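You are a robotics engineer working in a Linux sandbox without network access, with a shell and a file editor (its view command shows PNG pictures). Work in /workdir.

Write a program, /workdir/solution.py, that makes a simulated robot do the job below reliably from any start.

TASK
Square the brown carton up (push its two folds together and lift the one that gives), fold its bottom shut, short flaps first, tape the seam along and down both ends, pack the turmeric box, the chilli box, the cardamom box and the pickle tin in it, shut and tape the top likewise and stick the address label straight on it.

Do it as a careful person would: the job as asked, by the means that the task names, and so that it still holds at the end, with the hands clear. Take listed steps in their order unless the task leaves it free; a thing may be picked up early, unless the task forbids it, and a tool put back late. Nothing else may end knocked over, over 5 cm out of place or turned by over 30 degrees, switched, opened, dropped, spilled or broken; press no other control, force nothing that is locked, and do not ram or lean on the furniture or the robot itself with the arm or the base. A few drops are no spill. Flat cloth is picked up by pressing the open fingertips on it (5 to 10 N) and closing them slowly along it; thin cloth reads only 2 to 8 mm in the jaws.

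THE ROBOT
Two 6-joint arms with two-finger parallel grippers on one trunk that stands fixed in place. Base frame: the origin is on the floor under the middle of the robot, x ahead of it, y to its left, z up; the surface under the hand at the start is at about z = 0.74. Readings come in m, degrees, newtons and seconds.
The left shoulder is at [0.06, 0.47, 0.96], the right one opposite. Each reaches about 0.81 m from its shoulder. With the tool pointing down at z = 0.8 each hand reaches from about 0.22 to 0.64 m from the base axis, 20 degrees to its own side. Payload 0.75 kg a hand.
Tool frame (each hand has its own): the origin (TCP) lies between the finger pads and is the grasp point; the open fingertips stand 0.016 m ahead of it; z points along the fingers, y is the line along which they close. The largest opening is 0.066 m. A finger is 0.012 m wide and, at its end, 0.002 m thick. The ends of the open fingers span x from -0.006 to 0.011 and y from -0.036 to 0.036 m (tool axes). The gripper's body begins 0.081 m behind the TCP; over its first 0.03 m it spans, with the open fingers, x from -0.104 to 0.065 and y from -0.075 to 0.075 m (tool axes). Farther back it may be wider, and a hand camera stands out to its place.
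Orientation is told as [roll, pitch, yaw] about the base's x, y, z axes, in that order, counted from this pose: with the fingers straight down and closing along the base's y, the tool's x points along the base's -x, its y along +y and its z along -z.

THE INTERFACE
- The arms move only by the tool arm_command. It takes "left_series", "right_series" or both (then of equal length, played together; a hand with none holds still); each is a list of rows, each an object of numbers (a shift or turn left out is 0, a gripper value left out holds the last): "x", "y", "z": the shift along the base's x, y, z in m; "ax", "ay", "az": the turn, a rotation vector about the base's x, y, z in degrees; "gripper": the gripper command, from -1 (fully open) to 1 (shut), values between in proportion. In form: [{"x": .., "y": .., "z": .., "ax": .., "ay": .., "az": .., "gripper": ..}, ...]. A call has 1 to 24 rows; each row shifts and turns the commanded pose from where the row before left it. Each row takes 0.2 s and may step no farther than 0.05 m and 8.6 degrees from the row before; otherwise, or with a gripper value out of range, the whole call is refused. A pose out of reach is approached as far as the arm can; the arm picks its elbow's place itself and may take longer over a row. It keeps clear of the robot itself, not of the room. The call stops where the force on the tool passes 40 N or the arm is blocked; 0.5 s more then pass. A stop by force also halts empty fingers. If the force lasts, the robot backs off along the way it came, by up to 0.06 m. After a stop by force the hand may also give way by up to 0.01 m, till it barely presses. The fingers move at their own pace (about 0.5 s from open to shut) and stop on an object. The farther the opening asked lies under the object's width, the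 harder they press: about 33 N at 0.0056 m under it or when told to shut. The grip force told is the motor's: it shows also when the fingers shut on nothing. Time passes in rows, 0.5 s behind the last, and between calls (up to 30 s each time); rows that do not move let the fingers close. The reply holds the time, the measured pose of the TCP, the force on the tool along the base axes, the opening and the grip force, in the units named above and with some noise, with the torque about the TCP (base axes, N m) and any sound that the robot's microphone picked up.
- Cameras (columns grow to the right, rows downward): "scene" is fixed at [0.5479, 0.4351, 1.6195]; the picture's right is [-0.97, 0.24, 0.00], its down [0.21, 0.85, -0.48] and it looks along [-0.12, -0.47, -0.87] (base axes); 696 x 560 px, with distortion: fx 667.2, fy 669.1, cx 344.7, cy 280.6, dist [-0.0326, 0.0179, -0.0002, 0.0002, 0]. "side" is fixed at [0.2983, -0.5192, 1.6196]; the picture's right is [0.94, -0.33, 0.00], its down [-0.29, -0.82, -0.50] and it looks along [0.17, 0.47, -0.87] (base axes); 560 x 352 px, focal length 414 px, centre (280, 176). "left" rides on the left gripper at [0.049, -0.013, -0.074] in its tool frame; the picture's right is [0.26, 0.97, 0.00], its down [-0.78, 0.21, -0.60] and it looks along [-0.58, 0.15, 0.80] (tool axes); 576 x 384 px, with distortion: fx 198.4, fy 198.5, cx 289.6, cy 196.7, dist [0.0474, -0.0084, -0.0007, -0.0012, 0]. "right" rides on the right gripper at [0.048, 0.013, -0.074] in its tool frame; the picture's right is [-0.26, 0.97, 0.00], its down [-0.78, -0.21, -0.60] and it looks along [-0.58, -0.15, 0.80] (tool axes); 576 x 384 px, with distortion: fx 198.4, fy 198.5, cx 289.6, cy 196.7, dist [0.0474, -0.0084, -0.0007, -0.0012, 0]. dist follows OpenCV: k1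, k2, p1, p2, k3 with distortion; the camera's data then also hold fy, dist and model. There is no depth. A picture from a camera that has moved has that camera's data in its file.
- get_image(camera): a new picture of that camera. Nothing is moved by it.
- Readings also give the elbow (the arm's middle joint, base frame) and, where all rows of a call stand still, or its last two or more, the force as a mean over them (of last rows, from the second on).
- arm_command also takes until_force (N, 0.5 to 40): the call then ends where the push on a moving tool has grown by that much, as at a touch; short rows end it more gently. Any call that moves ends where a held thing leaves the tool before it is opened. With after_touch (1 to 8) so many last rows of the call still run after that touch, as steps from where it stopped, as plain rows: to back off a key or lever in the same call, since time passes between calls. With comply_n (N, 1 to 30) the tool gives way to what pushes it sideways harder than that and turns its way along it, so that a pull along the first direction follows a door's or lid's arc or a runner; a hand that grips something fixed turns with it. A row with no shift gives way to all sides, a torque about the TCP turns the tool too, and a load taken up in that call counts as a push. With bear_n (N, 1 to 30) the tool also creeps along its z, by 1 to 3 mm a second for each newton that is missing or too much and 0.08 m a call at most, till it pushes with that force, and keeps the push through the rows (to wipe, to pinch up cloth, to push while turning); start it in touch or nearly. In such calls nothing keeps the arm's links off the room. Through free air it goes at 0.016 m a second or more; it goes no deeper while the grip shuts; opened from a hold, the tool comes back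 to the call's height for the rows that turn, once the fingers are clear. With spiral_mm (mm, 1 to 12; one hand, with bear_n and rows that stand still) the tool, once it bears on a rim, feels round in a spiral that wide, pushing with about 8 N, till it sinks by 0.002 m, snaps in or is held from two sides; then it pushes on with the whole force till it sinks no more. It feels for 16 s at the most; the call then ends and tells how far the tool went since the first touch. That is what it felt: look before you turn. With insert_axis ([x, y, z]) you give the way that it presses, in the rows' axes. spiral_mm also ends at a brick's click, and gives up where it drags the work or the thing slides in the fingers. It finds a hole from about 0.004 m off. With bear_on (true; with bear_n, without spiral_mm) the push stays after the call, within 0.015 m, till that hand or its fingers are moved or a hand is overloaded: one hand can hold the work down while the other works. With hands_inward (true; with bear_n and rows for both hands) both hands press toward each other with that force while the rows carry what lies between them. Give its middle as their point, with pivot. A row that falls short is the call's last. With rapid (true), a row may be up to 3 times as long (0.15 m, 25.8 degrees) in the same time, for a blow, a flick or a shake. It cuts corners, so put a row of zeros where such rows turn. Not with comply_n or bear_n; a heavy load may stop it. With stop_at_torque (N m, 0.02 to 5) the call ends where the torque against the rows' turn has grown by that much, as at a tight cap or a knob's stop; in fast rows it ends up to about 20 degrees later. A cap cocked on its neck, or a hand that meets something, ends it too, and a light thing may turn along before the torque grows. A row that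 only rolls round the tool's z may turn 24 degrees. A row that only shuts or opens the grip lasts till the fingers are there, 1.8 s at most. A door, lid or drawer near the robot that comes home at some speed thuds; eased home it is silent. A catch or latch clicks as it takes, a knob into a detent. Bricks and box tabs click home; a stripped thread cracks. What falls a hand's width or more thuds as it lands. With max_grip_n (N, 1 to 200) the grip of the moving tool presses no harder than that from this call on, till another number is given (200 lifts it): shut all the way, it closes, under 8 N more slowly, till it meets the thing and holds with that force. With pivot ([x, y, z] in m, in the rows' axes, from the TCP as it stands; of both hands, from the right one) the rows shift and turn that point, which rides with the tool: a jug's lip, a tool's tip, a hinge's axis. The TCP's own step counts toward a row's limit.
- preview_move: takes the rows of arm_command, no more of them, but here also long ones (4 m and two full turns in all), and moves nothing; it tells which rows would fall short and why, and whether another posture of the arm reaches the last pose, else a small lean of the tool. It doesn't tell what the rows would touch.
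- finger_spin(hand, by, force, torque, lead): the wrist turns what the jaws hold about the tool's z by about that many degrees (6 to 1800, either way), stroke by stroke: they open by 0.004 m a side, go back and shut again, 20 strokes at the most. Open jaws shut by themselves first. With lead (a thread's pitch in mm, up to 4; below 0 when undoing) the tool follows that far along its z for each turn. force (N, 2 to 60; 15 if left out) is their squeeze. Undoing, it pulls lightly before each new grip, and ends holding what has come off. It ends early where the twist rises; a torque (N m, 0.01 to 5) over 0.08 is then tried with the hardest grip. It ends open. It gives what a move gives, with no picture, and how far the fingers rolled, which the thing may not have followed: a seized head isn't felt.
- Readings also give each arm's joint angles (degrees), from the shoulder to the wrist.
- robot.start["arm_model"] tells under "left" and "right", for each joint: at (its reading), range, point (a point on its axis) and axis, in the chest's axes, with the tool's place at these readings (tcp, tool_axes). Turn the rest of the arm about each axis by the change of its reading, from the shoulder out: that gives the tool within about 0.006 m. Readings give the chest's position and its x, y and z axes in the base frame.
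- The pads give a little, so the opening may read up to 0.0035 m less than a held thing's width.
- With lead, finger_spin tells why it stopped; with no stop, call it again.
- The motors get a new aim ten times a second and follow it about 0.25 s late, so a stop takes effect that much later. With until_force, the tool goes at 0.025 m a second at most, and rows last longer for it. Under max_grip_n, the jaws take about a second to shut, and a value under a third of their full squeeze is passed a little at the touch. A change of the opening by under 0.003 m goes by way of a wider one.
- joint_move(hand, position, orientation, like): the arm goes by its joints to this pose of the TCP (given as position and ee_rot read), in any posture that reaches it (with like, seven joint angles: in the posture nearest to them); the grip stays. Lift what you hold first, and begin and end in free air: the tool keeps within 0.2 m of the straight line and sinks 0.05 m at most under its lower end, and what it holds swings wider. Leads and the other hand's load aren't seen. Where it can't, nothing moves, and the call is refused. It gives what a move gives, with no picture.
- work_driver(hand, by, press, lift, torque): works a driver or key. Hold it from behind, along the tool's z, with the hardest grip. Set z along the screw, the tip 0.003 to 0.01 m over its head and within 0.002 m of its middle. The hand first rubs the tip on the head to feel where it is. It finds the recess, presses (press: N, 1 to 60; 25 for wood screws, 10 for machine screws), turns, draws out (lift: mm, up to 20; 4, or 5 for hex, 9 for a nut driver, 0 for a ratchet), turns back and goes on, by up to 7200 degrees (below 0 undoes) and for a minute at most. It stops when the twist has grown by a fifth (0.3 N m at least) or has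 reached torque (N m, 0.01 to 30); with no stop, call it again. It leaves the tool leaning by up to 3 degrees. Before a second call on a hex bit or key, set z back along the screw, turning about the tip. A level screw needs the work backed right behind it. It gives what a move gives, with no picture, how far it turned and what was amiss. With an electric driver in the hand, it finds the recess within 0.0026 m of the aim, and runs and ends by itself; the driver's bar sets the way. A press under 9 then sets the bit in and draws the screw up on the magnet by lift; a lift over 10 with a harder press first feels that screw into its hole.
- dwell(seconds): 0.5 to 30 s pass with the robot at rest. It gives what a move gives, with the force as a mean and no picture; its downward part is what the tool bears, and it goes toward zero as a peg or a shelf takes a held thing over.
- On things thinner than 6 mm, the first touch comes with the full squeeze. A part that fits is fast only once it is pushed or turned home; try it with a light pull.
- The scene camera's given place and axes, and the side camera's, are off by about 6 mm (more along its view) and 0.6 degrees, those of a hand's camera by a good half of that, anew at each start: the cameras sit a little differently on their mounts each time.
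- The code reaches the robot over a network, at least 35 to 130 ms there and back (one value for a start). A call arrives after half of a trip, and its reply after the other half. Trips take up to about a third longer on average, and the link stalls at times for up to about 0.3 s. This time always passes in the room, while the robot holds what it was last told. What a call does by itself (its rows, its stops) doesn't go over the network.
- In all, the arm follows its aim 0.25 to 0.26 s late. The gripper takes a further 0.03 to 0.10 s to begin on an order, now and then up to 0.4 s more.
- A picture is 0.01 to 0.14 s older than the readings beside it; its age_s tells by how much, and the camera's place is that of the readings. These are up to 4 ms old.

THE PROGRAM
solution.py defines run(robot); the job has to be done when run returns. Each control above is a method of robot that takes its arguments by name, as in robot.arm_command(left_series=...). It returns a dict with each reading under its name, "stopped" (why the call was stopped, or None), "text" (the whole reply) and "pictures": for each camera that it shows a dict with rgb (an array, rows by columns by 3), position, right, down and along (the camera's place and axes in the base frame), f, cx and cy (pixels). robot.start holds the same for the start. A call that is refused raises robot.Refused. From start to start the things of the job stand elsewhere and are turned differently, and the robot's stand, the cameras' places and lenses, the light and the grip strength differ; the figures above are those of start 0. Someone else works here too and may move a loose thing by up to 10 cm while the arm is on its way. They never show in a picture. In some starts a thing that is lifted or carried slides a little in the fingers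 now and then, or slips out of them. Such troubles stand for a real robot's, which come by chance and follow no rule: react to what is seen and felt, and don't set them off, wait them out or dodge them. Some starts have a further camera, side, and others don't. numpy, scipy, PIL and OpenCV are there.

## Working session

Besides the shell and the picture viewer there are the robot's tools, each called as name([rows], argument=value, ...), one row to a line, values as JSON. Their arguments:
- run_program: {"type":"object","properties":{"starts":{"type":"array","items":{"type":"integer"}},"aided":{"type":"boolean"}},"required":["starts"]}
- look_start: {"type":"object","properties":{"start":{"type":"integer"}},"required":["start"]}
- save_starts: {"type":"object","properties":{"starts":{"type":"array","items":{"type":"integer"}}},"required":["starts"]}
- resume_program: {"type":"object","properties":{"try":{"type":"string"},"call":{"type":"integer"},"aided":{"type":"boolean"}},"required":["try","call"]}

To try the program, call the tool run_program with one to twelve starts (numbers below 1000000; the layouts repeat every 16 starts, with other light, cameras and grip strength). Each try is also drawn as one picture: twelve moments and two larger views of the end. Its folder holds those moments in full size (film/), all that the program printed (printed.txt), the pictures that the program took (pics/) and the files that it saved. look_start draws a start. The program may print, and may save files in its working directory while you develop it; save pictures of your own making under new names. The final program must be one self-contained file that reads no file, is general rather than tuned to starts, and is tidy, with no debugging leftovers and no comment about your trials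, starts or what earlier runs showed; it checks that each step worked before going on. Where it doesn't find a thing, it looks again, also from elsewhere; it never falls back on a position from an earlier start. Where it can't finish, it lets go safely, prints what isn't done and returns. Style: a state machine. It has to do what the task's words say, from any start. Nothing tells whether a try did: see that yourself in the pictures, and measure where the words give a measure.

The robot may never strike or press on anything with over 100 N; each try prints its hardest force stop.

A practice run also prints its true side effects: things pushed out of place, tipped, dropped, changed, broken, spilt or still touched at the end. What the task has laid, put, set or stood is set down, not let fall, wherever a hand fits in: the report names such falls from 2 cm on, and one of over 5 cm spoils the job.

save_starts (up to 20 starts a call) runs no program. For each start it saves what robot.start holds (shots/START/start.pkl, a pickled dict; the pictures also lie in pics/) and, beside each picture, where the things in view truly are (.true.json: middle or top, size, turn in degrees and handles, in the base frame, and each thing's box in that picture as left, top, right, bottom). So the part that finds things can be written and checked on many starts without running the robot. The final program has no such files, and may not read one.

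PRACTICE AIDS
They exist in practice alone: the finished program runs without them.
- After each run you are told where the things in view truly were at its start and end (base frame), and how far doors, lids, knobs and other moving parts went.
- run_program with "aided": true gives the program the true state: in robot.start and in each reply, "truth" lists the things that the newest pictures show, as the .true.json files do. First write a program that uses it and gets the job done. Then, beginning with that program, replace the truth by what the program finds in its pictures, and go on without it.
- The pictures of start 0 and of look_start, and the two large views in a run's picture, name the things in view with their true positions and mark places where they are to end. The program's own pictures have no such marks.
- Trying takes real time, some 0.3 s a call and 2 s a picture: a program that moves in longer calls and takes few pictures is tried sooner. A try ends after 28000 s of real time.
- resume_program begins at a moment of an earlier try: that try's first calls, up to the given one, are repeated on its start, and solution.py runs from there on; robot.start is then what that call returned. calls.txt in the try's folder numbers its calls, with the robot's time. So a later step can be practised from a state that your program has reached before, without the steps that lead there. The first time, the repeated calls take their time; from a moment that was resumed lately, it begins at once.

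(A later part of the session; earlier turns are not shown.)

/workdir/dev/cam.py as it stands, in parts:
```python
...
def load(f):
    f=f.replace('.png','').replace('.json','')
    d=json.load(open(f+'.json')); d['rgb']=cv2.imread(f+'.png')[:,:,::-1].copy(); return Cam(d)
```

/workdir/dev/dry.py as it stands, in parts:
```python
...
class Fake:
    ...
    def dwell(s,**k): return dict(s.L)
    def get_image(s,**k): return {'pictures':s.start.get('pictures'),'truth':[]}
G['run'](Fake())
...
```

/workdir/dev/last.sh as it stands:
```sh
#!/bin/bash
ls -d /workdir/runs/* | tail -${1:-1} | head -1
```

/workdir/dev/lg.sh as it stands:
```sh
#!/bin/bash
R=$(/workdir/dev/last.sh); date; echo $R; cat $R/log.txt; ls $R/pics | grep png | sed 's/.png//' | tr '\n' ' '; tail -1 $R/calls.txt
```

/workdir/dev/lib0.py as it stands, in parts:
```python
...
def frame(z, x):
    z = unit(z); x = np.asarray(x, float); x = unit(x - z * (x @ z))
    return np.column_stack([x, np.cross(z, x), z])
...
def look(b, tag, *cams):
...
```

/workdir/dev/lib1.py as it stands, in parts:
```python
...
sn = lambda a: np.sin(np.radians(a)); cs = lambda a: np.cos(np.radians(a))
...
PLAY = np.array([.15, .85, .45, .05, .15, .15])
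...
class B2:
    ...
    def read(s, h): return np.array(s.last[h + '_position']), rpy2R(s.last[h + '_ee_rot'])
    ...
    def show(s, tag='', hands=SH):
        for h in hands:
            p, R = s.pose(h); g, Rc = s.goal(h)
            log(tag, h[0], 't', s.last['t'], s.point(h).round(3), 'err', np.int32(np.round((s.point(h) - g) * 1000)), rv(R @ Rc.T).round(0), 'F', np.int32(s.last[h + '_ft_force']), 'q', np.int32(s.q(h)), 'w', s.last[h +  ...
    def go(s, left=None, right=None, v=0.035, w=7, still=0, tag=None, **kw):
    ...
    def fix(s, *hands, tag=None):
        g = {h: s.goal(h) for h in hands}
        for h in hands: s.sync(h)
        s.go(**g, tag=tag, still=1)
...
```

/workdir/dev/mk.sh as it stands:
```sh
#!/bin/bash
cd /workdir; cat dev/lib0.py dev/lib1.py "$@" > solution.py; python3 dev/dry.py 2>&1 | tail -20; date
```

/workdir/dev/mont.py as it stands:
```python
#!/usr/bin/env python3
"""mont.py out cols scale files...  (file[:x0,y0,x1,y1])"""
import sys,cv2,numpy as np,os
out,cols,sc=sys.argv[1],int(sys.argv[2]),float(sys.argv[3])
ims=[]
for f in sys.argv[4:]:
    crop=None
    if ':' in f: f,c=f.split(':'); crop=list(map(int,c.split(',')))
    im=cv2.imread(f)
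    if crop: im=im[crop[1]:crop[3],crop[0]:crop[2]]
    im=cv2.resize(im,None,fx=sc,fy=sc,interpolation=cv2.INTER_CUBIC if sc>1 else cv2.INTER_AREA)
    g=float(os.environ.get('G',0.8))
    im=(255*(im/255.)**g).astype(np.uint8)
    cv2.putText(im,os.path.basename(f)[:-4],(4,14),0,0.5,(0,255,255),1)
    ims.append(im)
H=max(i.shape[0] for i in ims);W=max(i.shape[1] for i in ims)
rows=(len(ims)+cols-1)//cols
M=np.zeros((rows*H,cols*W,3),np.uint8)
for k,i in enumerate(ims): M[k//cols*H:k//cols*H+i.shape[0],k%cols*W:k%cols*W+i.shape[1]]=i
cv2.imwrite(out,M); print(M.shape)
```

```bash
cd /workdir && dev/lg.sh
```

```text
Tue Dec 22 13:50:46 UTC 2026
/workdir/runs/009_start0
down l t 6.5 [0.444 0.047 0.745] err [-2  3  1] [-0. -0.  0.] F [ 0 -1  2] q [ 42  51  67  16  54 -51] w 0.0499  
down r t 6.5 [ 0.445 -0.391  0.745] err [-1 -1  0] [-0. -0. -0.] F [2 0 3] q [  6  29 111  15  41 -95] w 0.05  
STOP r t 9.1 [ 0.448 -0.369  0.743] err [  2 -24  -3] [-0. -0. -0.] F [0 0 0] q [  9  30 109  15  40 -92] w 0.05 stopped in row 10 (right hand): the force on the tool changed by as much as was asked; the commanded pose now lies on the row's line, as far along as the tool got [('stopped in row 10 (right hand)', "the force on the tool changed by as much as was asked; the commanded pose now lies on the row's line, as far along as the tool got")]
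 l t 9.1 [0.444 0.048 0.743] err [-2  4 -1] [-0. -0.  0.] F [ 4 -2  0] q [ 42  52  67  16  54 -52] w 0.0499 stopped in row 10 (right hand): the force on the tool changed by as much as was asked; the commanded pose now lies on the row's line, as far along as the tool got [('stopped in row 10 (right hand)', "the force on the tool changed by as much as was asked; the commanded pose now lies on the row's line, as far along as the tool got")]
LOOK push  bbf=0 btf=0 bw=178 fbf=0 ftf=0 lbf=0 ltf=0 lw=2 rbf=0 rtf=0 rw=2 | brown carton [0.447, -0.076, 0.742] yaw -90.0 tilt 0 | red tape gun [0.455, -0.506, 0.769] yaw 10.0 tilt 0 
5 l t 10.6 [0.444 0.047 0.743] err [-2  3 -1] [-0. -0.  0.] F [ 4 -3  0] q [ 42  52  67  16  53 -52] w 0.0499  
5 r t 10.6 [ 0.444 -0.366  0.761] err [-2 -1  3] [ 0. -0.  1.] F [ 8  2 -5] q [  7  28 110  21  44 -99] w 0.05  
LOOK 5  bw=178 fbf=0 lbf=0 ltf=0 lw=2 rbf=0 rtf=0 rw=2 | brown carton [0.447, -0.076, 0.742] yaw -90.0 tilt 0 | red tape gun [0.455, -0.506, 0.769] yaw 10.0 tilt 0 
10 l t 11.9 [0.444 0.047 0.743] err [-2  3 -1] [-0. -0.  0.] F [ 3 -2  0] q [ 42  52  67  16  53 -52] w 0.0499  
10 r t 11.9 [ 0.446 -0.363  0.776] err [ 0 -1  3] [ 0. -0.  0.] F [ 9  1 -4] q [   6   26  111   26   46 -103] w 0.05  
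LOOK 10  bw=178 fbf=0 lbf=0 ltf=0 lw=2 rbf=0 rtf=0 rw=2 | brown carton [0.447, -0.076, 0.742] yaw -90.0 tilt 0 | red tape gun [0.455, -0.506, 0.769] yaw 10.0 tilt 0 
20 l t 13.7 [0.444 0.047 0.744] err [-2  3  0] [-0. -0.  0.] F [ 2 -2  0] q [ 42  51  67  16  53 -52] w 0.0499  
20 r t 13.7 [ 0.444 -0.356  0.803] err [-2 -1  2] [ 0. -0. -0.] F [ 5  1 -3] q [   3   24  111   35   52 -111] w 0.05  
LOOK 20  bw=178 fbf=0 lbf=0 ltf=0 lw=2 rbf=0 rtf=0 rw=2 | brown carton [0.447, -0.076, 0.742] yaw -90.0 tilt 0 | red tape gun [0.455, -0.506, 0.769] yaw 10.0 tilt 0 
30 l t 15.6 [0.444 0.047 0.744] err [-2  3  0] [-0. -0.  0.] F [ 2 -1  0] q [ 42  51  67  16  53 -52] w 0.0499  
30 r t 15.6 [ 0.444 -0.344  0.831] err [-2 -1  3] [ 0.  0. -0.] F [ 0  0 -5] q [   1   22  111   42   58 -116] w 0.05  
LOOK 30  bw=178 fbf=0 ftf=0 lbf=0 ltf=0 lw=2 rbf=0 rtf=0 rw=2 | brown carton [0.447, -0.076, 0.742] yaw -90.0 tilt 0 
45 l t 18.3 [0.447 0.044 0.752] err [1 0 8] [-1. -1.  1.] F [ 8 -8 -4] q [ 39  48  75  31  44 -65] w 0.0499  
45 r t 18.3 [ 0.447 -0.317  0.869] err [ 1 -1  6] [ 1. -0. -0.] F [-1  0 -2] q [   0   21  110   53   66 -122] w 0.05  
LOOK 45  bw=178 fbf=0 ftf=0 lbf=0 ltf=0 lw=2 rbf=0 rtf=0 rw=2 | brown carton [0.449, -0.079, 0.742] yaw -90.0 tilt 0 
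LOOK 45  bbf=0 btf=0 bw=178 fbf=0 ftf=0 lbf=0 ltf=0 lw=2 rbf=0 rtf=0 rw=2 | brown carton [0.449, -0.079, 0.742] yaw -90.0 tilt 0 
rel l t 20.9 [0.45  0.091 0.91 ] err [ 4 -4 10] [-1. -1.  1.] F [ 2 -1 -2] q [ 35  29  78  26  61 -61] w 0.0499  
rel r t 20.9 [ 0.447 -0.387  1.003] err [ 1 -2  3] [ 1. -1. -0.] F [ 0  1 -4] q [ -10    9   98   44   87 -108] w 0.05  
LOOK rel  bbf=0 bw=178 fbf=0 ftf=0 lbf=0 ltf=0 lw=2 | brown carton [0.449, -0.079, 0.742] yaw -90.0 tilt 0 | red tape gun [0.455, -0.506, 0.769] yaw 10.0 tilt 0 
000_left 000_right 000_scene 000_side 006_left 007_right 009_scene 011_scene 013_scene 015_scene 017_scene 018_side 019_left 020_right 022_scene 023_side 22 21.1 s get_image
```

```bash
cd /workdir && python3 - <<'E'
s=open('dev/lib1.py').read()
s=s.replace("s.last['stopped'] or '', [","(s.last['stopped'] or '')[:75], [").replace("not k.startswith(('left', 'right'))","not k.startswith(('left', 'right', 'stopped'))")
open('dev/lib1.py','w').write(s)
s=open('dev/dry.py').read()
s=s.replace("'truth':[]","'truth':json.load(open('/workdir/shots/0/pics/000_scene.true.json'))['things']")
open('dev/dry.py','w').write(s)
E
cat > dev/e4.py <<'E'
def run(robot):
    b = B2(robot)
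    X=0.446; yA=0.035; yB=-0.205; yC=-0.375; Z=0.743
    RR=lambda a: frame([0,sn(a),-cs(a)],[0,-1,-1])
    RL=lambda a: frame([0,-sn(a),-cs(a)],[0,1,-1])
    b.go(left=[([X,yA+0.006,0.86],RL(20),.05),([X,yA+0.006,0.79],None)], right=[([X,yC-0.015,0.9],RR(18),.05),([X,yC-0.015,0.79],None)])
    b.fix('left','right')
    b.go(left=([X,yA+0.006,0.742],None), right=([X,yC-0.012,0.745],None),v=.01,tag='down')
    b.go(right=([X,yC+0.018,0.746],None),v=.004); b.show('push')
    th=look(b,'push','left','right')
    yB=-.196; r=.161
    for a in (5,10,20,30,45):
        b.go(right=([X,yB-r*cs(a),Z+r*sn(a)],RR(18+a*.8)),left=(None,RL(min(25,max(20,a-20)))),v=.008,tag=a)
        th=look(b,a,'right')
    look(b,a,'side','left','scene')
    b.go(right=[([X,yC-.01,Z+.12],None),([X,yC-.01,1.0],None)],left=([X,yA+.06,.9],None),tag='rel')
    look(b,'rel','scene','side')
E
dev/mk.sh dev/e4.py
```

```text
 dry ok
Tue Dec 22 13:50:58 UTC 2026
```

run_program(starts=[0], aided=true)

```text
start 0: the program ran to its end; ended at 19 s after 22 calls; force stops 0; side effects: none; picture: runs/010_start0/film.png
truly, at the start (base frame, m): brown carton middle [0.446, -0.085, 0.742], turned -90.0 degrees; turmeric box middle [0.313, 0.108, 0.757], turned -90.0 degrees; brown carton inside top [0.401, -0.085, 0.828], turned -90.0 degrees; chilli box middle [0.371, 0.229, 0.757], turned -142.0 degrees; cardamom box middle [0.453, 0.101, 0.755], turned 70.0 degrees; pickle tin middle [0.473, 0.26, 0.761], turned 174.0 degrees; address label middle [0.566, 0.165, 0.815], turned -90.0 degrees; brown carton left bottom flap middle [0.356, -0.05, 0.749], turned to 0.0 degrees (shut 90.0, open 0.0); brown carton front bottom flap middle [0.352, -0.085, 0.742], turned to 0.0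 degrees (shut 90.0, open 0.0); brown carton left wall middle [0.446, -0.05, 0.749], turned to 2.0 degrees (shut 90.0, open 0.0); brown carton back bottom flap middle [0.352, -0.255, 0.752], turned to 0.0 degrees (shut 90.0, open 0.0); brown carton back wall middle [0.446, -0.255, 0.752], turned to 178.0 degrees (shut 90.0, open 0.0); brown carton left top flap middle [0.536, -0.05, 0.749], turned to 0.0 degrees (shut 90.0, open 0.0); brown carton front top flap middle [0.54, -0.085, 0.742], turned to 0.0 degrees (shut 90.0, open 0.0); brown carton back top flap middle [0.54, -0.255, 0.752], turned to 0.0 degrees (shut 90.0, open 0.0); label feeder middle [0.592, 0.165, 0.777], turned -90.0 degrees
truly, at the end (base frame, m): brown carton middle [0.44, -0.071, 0.742], turned -93.0 degrees; turmeric box middle [0.313, 0.108, 0.757], turned -90.0 degrees; brown carton inside top [0.395, -0.068, 0.828], turned -93.0 degrees; chilli box middle [0.371, 0.229, 0.757], turned -142.0 degrees; cardamom box middle [0.453, 0.101, 0.755], turned 70.0 degrees; pickle tin middle [0.473, 0.26, 0.761], turned 174.0 degrees; address label middle [0.566, 0.165, 0.815], turned -90.0 degrees; brown carton left wall middle [0.442, -0.036, 0.753], turned to 4.9 degrees (shut 90.0, open 0.0); label feeder middle [0.592, 0.165, 0.777], turned -90.0 degrees; brown carton left bottom flap middle [0.352, -0.03, 0.753], turned to 0.1 degrees (shut 90.0, open 0.0); brown carton left top flap middle [0.532, -0.041, 0.753], turned to 0.0 degrees (shut 90.0, open 0.0); brown carton front bottom flap middle [0.346, -0.065, 0.742], turned to 0.3 degrees (shut 90.0, open 0.0); brown carton front top flap middle [0.534, -0.077, 0.742], turned to 0.3 degrees (shut 90.0, open 0.0); red tape gun middle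 [0.455, -0.506, 0.769], turned 10.0 degrees; brown carton back wall middle [0.43, -0.24, 0.76], turned to 175.1 degrees (shut 90.0, open 0.0); brown carton back top flap middle [0.524, -0.246, 0.76], turned to -0.0 degrees (shut 90.0, open 0.0)
truly, parts that move: brown carton left bottom flap turns from 90 (shut) to 0 (open) degrees: 0 at the start, 0 to 0.1 on the way, 0.1 at the end; brown carton front bottom flap turns from 90 (shut) to 0 (open) degrees: 0 at the start, 0 to 0.3 on the way, 0.3 at the end; brown carton left wall turns from 90 (shut) to 0 (open) degrees: 2 at the start, 2 to 45.2 on the way, 4.9 at the end; brown carton back bottom flap turns from 90 (shut) to 0 (open) degrees: 0 at the start, 0 to 0 on the way, 0 at the end; brown carton back wall turns from 90 (shut) to 0 (open) degrees: 178 at the start, 134.8 to 178 on the way, 175.1 at the end; brown carton left top flap turns from 90 (shut) to 0 (open) degrees: 0 at the start, 0 to 0 on the way, 0 at the end; brown carton front top flap turns from 90 (shut) to 0 (open) degrees: 0 at the start, 0 to 0.3 on the way, 0.3 at the end; brown carton back top flap turns from 90 (shut) to 0 (open) degrees: 0 at the start, 0 to 0 on the way, -0 at the end
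```

```bash
cd /workdir && dev/lg.sh
```

```text
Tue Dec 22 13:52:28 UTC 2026
/workdir/runs/010_start0
down l t 6.5 [0.444 0.043 0.744] err [-2  2  2] [ 0. -0. -0.] F [0 1 6] q [ 41  51  70  22  50 -57] w 0.0504  
down r t 6.5 [ 0.445 -0.388  0.745] err [-1 -1  0] [ 0. -0. -0.] F [1 0 3] q [   3   30  111   25   42 -106] w 0.05  
push l t 8.7 [0.443 0.042 0.744] err [-3  1  2] [ 0.  0. -0.] F [0 1 6] q [ 41  51  70  22  50 -57] w 0.0504  
push r t 8.7 [ 0.448 -0.374  0.743] err [  2 -17  -3] [-0. -0. -1.] F [-8 -8  3] q [   5   31  110   25   42 -103] w 0.05  
LOOK push  bbf=0 btf=0 bw=178 fbf=0 ftf=0 lbf=0 ltf=0 lw=2 rbf=0 rtf=0 rw=2 | brown carton [0.446, -0.081, 0.742] yaw -90.0 tilt 0 | red tape gun [0.455, -0.506, 0.769] yaw 10.0 tilt 0 
5 l t 9.8 [0.444 0.043 0.744] err [-2  2  2] [0. 0. 0.] F [0 2 6] q [ 41  51  70  22  50 -57] w 0.0505  
5 r t 9.8 [ 0.449 -0.372  0.757] err [  3 -16   0] [-1. -1. -1.] F [ 8 -7 -5] q [   4   29  111   29   43 -108] w 0.05  
LOOK 5  bw=177 fbf=0 lbf=0 ltf=0 lw=2 rbf=0 rtf=0 rw=2 | brown carton [0.446, -0.08, 0.745] yaw -90.0 tilt 1 | red tape gun [0.455, -0.506, 0.769] yaw 10.0 tilt 0 
10 l t 10.9 [0.444 0.043 0.744] err [-2  2  2] [0. 0. 0.] F [-1  1  7] q [ 41  51  70  22  50 -57] w 0.0505  
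10 r t 10.9 [ 0.449 -0.372  0.77 ] err [  3 -17  -1] [-1. -1. -1.] F [ 8 -7 -4] q [   2   28  111   33   46 -112] w 0.05  
LOOK 10  bw=175 fbf=0 lbf=0 ltf=0 lw=4 rbf=0 rtf=0 rw=4 | brown carton [0.446, -0.08, 0.747] yaw -90.0 tilt 3 | red tape gun [0.455, -0.506, 0.769] yaw 10.0 tilt 0 
20 l t 12.4 [0.445 0.043 0.744] err [-1  2  2] [0. 0. 0.] F [0 3 7] q [ 41  51  70  22  50 -57] w 0.0506  
20 r t 12.4 [ 0.448 -0.365  0.797] err [  2 -17  -1] [-1. -0. -1.] F [ 4 -8 -4] q [   0   26  111   41   53 -118] w 0.05  
LOOK 20  bw=164 fbf=0 lbf=0 ltf=0 lw=15 rbf=0 rtf=0 rw=15 | brown carton [0.446, -0.08, 0.745] yaw -90.0 tilt 2 | red tape gun [0.455, -0.506, 0.769] yaw 10.0 tilt 0 
30 l t 13.9 [0.445 0.043 0.744] err [-1  2  2] [0. 0. 0.] F [-1  1  7] q [ 41  51  70  22  50 -57] w 0.0505  
30 r t 13.9 [ 0.449 -0.349  0.824] err [  3 -14   0] [-1. -0. -2.] F [ 0 -6 -2] q [  -1   25  111   48   59 -122] w 0.05  
LOOK 30  bw=149 fbf=0 lbf=0 ltf=0 lw=30 rbf=0 rtf=0 rw=30 | brown carton [0.446, -0.081, 0.742] yaw -90.0 tilt 0 | red tape gun [0.455, -0.506, 0.769] yaw 10.0 tilt 0 
45 l t 15.8 [0.446 0.047 0.745] err [0 6 3] [ 0. -0.  0.] F [ 8 -4 -1] q [ 39  49  74  30  45 -66] w 0.0505  
45 r t 15.8 [ 0.451 -0.32   0.86 ] err [  5 -11   3] [-0. -1. -2.] F [-2 -3  2] q [  -2   24  111   59   67 -128] w 0.05  
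LOOK 45  bw=134 fbf=0 ftf=0 lbf=0 ltf=0 lw=45 rbf=0 rtf=0 rw=45 | brown carton [0.447, -0.078, 0.743] yaw -90.0 tilt 0 
LOOK 45  bbf=0 bw=134 fbf=0 ftf=0 lbf=0 ltf=0 lw=45 rbf=0 rtf=0 rw=45 | brown carton [0.447, -0.078, 0.743] yaw -90.0 tilt 0 
rel l t 18.4 [0.446 0.092 0.904] err [ 0 -3  4] [-0. -0. -0.] F [ 0 -1 -5] q [ 35  29  78  25  61 -61] w 0.0504  
rel r t 18.4 [ 0.447 -0.385  1.   ] err [1 0 0] [ 0. -0. -1.] F [ 0  0 -4] q [ -11   11  100   49   88 -111] w 0.05  
LOOK rel  bw=175 fbf=0 ftf=0 lbf=0 ltf=0 lw=4 rw=4 | brown carton [0.44, -0.071, 0.742] yaw -93.0 tilt 0 | red tape gun [0.455, -0.506, 0.769] yaw 10.0 tilt 0 
000_left 000_right 000_scene 000_side 006_left 007_right 009_right 011_right 014_right 016_right 018_right 019_side 020_left 021_scene 023_scene 024_side 22 18.6 s get_image
```

```bash
cd /workdir && P=runs/010_start0/pics; dev/mont.py v/a.png 2 1.2 $P/021_scene.png $P/019_side.png; cat runs/010_start0/calls.txt | tr '\n' ';'
```

```text
(672, 1670, 3)
1 4.0 s arm_command;2 5.0 s arm_command;3 6.5 s arm_command;4 8.7 s arm_command;5 8.8 s get_image;6 8.9 s get_image;7 9.8 s arm_command;8 9.9 s get_image;9 10.9 s arm_command;10 11.0 s get_image;11 12.4 s arm_command;12 12.5 s get_image;13 13.9 s arm_command;14 14.0 s get_image;15 15.8 s arm_command;16 15.8 s get_image;17 15.9 s get_image;18 16.0 s get_image;19 16.0 s get_image;20 18.4 s arm_command;21 18.5 s get_image;22 18.6 s get_image;
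```

View /workdir/v/a.png

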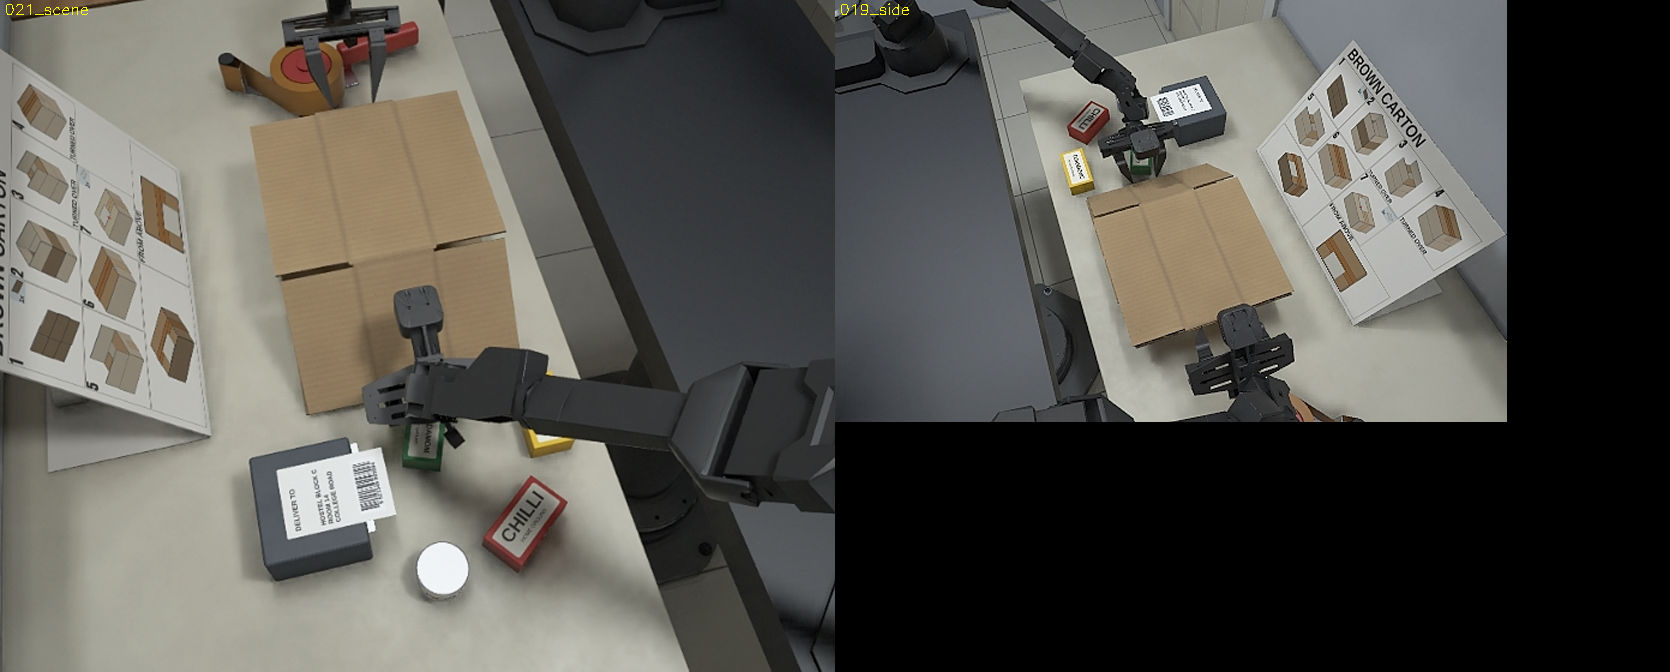

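```bash
cd /workdir
cat > dev/e6.py <<'E'
def run(robot):
    b = B2(robot)
    X=0.446; yA=0.035; yB=-0.205; yC=-0.375; Z=0.743
    RR=lambda a: frame([0,sn(a),-cs(a)],[0,-1,-1])
    RL=lambda a: frame([0,-sn(a),-cs(a)],[-1,0,0])
    b.go(left=[([X,yA+0.01,0.86],RL(10),.0),([X,yA+0.01,0.79],None)], right=[([X,yC-0.015,0.9],RR(18),.05),([X,yC-0.015,0.79],None)])
    b.fix('left','right')
    b.go(left=[([X,yA+0.01,0.748],RL(0)),([X,yA+0.07,0.748],None),([X,yA+0.02,0.748],RL(42)),([X,yA+0.003,0.748],None),([X,yA+0.003,0.741],None)], right=([X,yC-0.012,0.745],None),v=.015,tag='down')
    b.go(right=([X,yC+0.018,0.746],None),v=.004); b.show('push')
    yB=-.201
    def arc(a,r=.167,d=0.): return ([X,yB-r*cs(a)+d,Z+r*sn(a)],RR(min(18+a*.8,70)))
    b.go(right=[arc(a,.167,.011) for a in (5,10,20)]+[arc(30,.167,.003),arc(45,.165,-.002)],v=.01,tag=45)
    look(b,45,'side')
    b.go(right=[arc(a,.16,-.003) for a in (60,75,90)],v=.01,tag=90); look(b,90,'side','scene')
    b.go(right=[arc(a,.16,-.003) for a in (75,)],v=.01,tag=75); look(b,75,'side')
    b.go(right=[arc(a,.16,-.003) for a in (60,)],v=.01,tag=60); look(b,60,'side')
    b.go(right=[arc(a,.16,-.003) for a in (50,)],v=.01,tag=50); look(b,50,'side')
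    b.go(right=[arc(a,.16,-.003) for a in (60,75,90,100)],left=(None,RL(48)),v=.01,tag=100); look(b,100,'side')
    robot.dwell(seconds=10); look(b,'dwell','side')
    b.go(right=[arc(a,.16,-.003) for a in (90,75,)],v=.01,tag=75); look(b,75,'side')
    b.go(right=[arc(a,.16,-.003) for a in (60,)],v=.01,tag=60); look(b,60,'side')
    b.go(right=[arc(a,.16,-.003) for a in (75,90,)],v=.01,tag=90); look(b,90,'side')
    b.go(left=[([X,yA+.02,.748],None),([X,yA+.04,.748],None)],v=.005); look(b,'leftoff','side')
E
dev/mk.sh dev/e6.py
```

```text
 dry ok
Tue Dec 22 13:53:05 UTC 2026
```

run_program(starts=[0], aided=true)

```text
start 0: the program ran to its end; ended at 47 s after 27 calls; force stops 0; side effects: pa cardamom is still touched; picture: runs/011_start0/film.png
truly, at the start (base frame, m): brown carton middle [0.446, -0.085, 0.742], turned -90.0 degrees; turmeric box middle [0.313, 0.108, 0.757], turned -90.0 degrees; brown carton inside top [0.401, -0.085, 0.828], turned -90.0 degrees; chilli box middle [0.371, 0.229, 0.757], turned -142.0 degrees; cardamom box middle [0.453, 0.101, 0.755], turned 70.0 degrees; pickle tin middle [0.473, 0.26, 0.761], turned 174.0 degrees; address label middle [0.566, 0.165, 0.815], turned -90.0 degrees; brown carton left bottom flap middle [0.356, -0.05, 0.749], turned to 0.0 degrees (shut 90.0, open 0.0); brown carton front bottom flap middle [0.352, -0.085, 0.742], turned to 0.0 degrees (shut 90.0, open 0.0); brown carton left wall middle [0.446, -0.05, 0.749], turned to 2.0 degrees (shut 90.0, open 0.0); brown carton back bottom flap middle [0.352, -0.255, 0.752], turned to 0.0 degrees (shut 90.0, open 0.0); brown carton back wall middle [0.446, -0.255, 0.752], turned to 178.0 degrees (shut 90.0, open 0.0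); brown carton left top flap middle [0.536, -0.05, 0.749], turned to 0.0 degrees (shut 90.0, open 0.0); brown carton front top flap middle [0.54, -0.085, 0.742], turned to 0.0 degrees (shut 90.0, open 0.0); brown carton back top flap middle [0.54, -0.255, 0.752], turned to 0.0 degrees (shut 90.0, open 0.0); label feeder middle [0.592, 0.165, 0.777], turned -90.0 degrees
truly, at the end (base frame, m): brown carton middle [0.446, -0.064, 0.742], turned -90.0 degrees; turmeric box middle [0.313, 0.108, 0.757], turned -90.0 degrees; brown carton inside top [0.401, -0.064, 0.828], turned -90.0 degrees; chilli box middle [0.371, 0.229, 0.757], turned -142.0 degrees; cardamom box middle [0.459, 0.155, 0.755], turned 68.0 degrees; pickle tin middle [0.473, 0.26, 0.761], turned 174.0 degrees; address label middle [0.566, 0.165, 0.815], turned -90.0 degrees; brown carton left wall middle [0.446, -0.028, 0.749], turned to 2.0 degrees (shut 90.0, open 0.0); brown carton left bottom flap middle [0.356, -0.029, 0.749], turned to 0.0 degrees (shut 90.0, open 0.0); brown carton left top flap middle [0.536, -0.028, 0.749], turned to 0.0 degrees (shut 90.0, open 0.0); brown carton back wall middle [0.446, -0.233, 0.752], turned to 178.0 degrees (shut 90.0, open 0.0); brown carton front bottom flap middle [0.352, -0.064, 0.742], turned to 0.0 degrees (shut 90.0, open 0.0); brown carton front top flap middle [0.54, -0.063, 0.742], turned to 0.0 degrees (shut 90.0, open 0.0); label feeder middle [0.592, 0.165, 0.777], turned -90.0 degrees; brown carton back bottom flap middle [0.352, -0.234, 0.752], turned to 0.0 degrees (shut 90.0, open 0.0); brown carton back top flap middle [0.54, -0.233, 0.752], turned to 0.0 degrees (shut 90.0, open 0.0)
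truly, parts that move: brown carton left bottom flap turns from 90 (shut) to 0 (open) degrees: 0 at the start, 0 to 0 on the way, 0 at the end; brown carton front bottom flap turns from 90 (shut) to 0 (open) degrees: 0 at the start, 0 to 0 on the way, 0 at the end; brown carton left wall turns from 90 (shut) to 0 (open) degrees: 2 at the start, 2 to 2 on the way, 2 at the end; brown carton back bottom flap turns from 90 (shut) to 0 (open) degrees: 0 at the start, 0 to 0 on the way, 0 at the end; brown carton back wall turns from 90 (shut) to 0 (open) degrees: 178 at the start, 178 to 178 on the way, 178 at the end; brown carton left top flap turns from 90 (shut) to 0 (open) degrees: 0 at the start, 0 to 0 on the way, 0 at the end; brown carton front top flap turns from 90 (shut) to 0 (open) degrees: 0 at the start, 0 to 0 on the way, 0 at the end; brown carton back top flap turns from 90 (shut) to 0 (open) degrees: 0 at the start, 0 to 0 on the way, 0 at the end
```

```bash
cd /workdir && dev/lg.sh
```

```text
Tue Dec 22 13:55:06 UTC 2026
/workdir/runs/011_start0
down l t 9.1 [0.453 0.039 0.758] err [ 7  1 17] [-1. -1.  2.] F [-7  7 18] q [ 34  48  84  68  39 -12] w 0.0  
down r t 9.1 [ 0.445 -0.389  0.744] err [-1 -2 -1] [-0.  0. -0.] F [1 0 2] q [   3   30  111   25   42 -106] w 0.05  
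push l t 11.3 [0.453 0.039 0.757] err [ 7  1 16] [-1. -1.  2.] F [-6  6 16] q [ 34  48  84  68  39 -12] w 0.0  
push r t 11.3 [ 0.445 -0.359  0.743] err [-1 -2 -3] [0. 0. 0.] F [-7 -2  3] q [   7   31  110   25   42 -103] w 0.05  
45 r t 14.9 [ 0.447 -0.318  0.861] err [1 1 1] [-0.  0. -1.] F [-4  1  0] q [  -2   24  111   58   68 -127] w 0.05  
LOOK 45  bbf=0 btf=0 bw=178 fbf=0 ftf=0 lbf=0 ltf=0 lw=2 | brown carton [0.446, -0.064, 0.742] yaw -90.0 tilt 0 
90 r t 18.6 [ 0.448 -0.205  0.902] err [ 2 -1 -1] [-0.  0. -1.] F [ 0  0 -4] q [  10   26  110   79   70 -131] w 0.05  
LOOK 90  bbf=0 btf=0 bw=178 fbf=0 ftf=0 lbf=0 ltf=0 lw=2 | brown carton [0.446, -0.064, 0.742] yaw -90.0 tilt 0 
75 r t 20.3 [ 0.448 -0.244  0.899] err [2 2 2] [ 0.  0. -1.] F [1 1 2] q [   4   27  111   76   74 -132] w 0.05  
LOOK 75  bbf=0 btf=0 bw=178 fbf=0 ftf=0 lbf=0 ltf=0 lw=2 | brown carton [0.446, -0.064, 0.742] yaw -90.0 tilt 0 
60 r t 22.0 [ 0.445 -0.283  0.879] err [-1  1 -3] [ 0.  1. -1.] F [0 0 2] q [   0   27  111   70   75 -133] w 0.05  
LOOK 60  bbf=0 btf=0 bw=178 fbf=0 ftf=0 lbf=0 ltf=0 lw=2 | brown carton [0.446, -0.064, 0.742] yaw -90.0 tilt 0 
50 r t 23.2 [ 0.446 -0.306  0.865] err [0 0 0] [ 0.  0. -1.] F [-1  1 -4] q [  -1   26  111   62   70 -130] w 0.05  
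LOOK 50  bbf=0 btf=0 bw=178 fbf=0 ftf=0 lbf=0 ltf=0 lw=2 | brown carton [0.446, -0.064, 0.742] yaw -90.0 tilt 0 
100 l t 27.2 [0.456 0.033 0.771] err [10 -5 30] [-2. -2.  1.] F [-2  2 23] q [ 33  48  86  81  41 -25] w 0.0  
100 r t 27.2 [ 0.446 -0.177  0.896] err [ 0 -1 -5] [-0.  1. -1.] F [-6 -2  2] q [  14   28  109   82   68 -130] w 0.05  
LOOK 100  bbf=0 btf=0 bw=178 fbf=0 ftf=0 lbf=0 ltf=0 lw=2 | brown carton [0.446, -0.064, 0.742] yaw -90.0 tilt 0 
LOOK dwell  bbf=0 btf=0 bw=178 fbf=0 ftf=0 lbf=0 ltf=0 lw=2 | brown carton [0.446, -0.064, 0.742] yaw -90.0 tilt 0 
75 r t 40.1 [ 0.447 -0.244  0.899] err [1 2 1] [ 0.  0. -1.] F [1 0 3] q [   4   26  111   76   74 -132] w 0.05  
LOOK 75  bbf=0 btf=0 bw=178 fbf=0 ftf=0 lbf=0 ltf=0 lw=2 | brown carton [0.446, -0.064, 0.742] yaw -90.0 tilt 0 
60 r t 41.7 [ 0.446 -0.282  0.879] err [ 0  2 -3] [ 0.  1. -1.] F [3 0 0] q [   0   27  111   70   75 -133] w 0.05  
LOOK 60  bbf=0 btf=0 bw=178 fbf=0 ftf=0 lbf=0 ltf=0 lw=2 | brown carton [0.446, -0.064, 0.742] yaw -90.0 tilt 0 
90 r t 44.4 [ 0.448 -0.205  0.902] err [ 2 -1 -1] [-0.  0. -1.] F [-1  0 -4] q [  10   27  110   79   71 -130] w 0.05  
LOOK 90  bbf=0 btf=0 bw=178 fbf=0 ftf=0 lbf=0 ltf=0 lw=2 | brown carton [0.446, -0.064, 0.742] yaw -90.0 tilt 0 
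LOOK leftoff  bbf=0 btf=0 bw=178 fbf=0 ftf=0 lbf=0 ltf=0 lw=2 | brown carton [0.446, -0.064, 0.742] yaw -90.0 tilt 0 
000_left 000_right 000_scene 000_side 008_side 010_side 011_scene 013_side 015_side 017_side 020_side 023_side 025_side 027_side 030_side 032_side 27 46.9 s get_image
```

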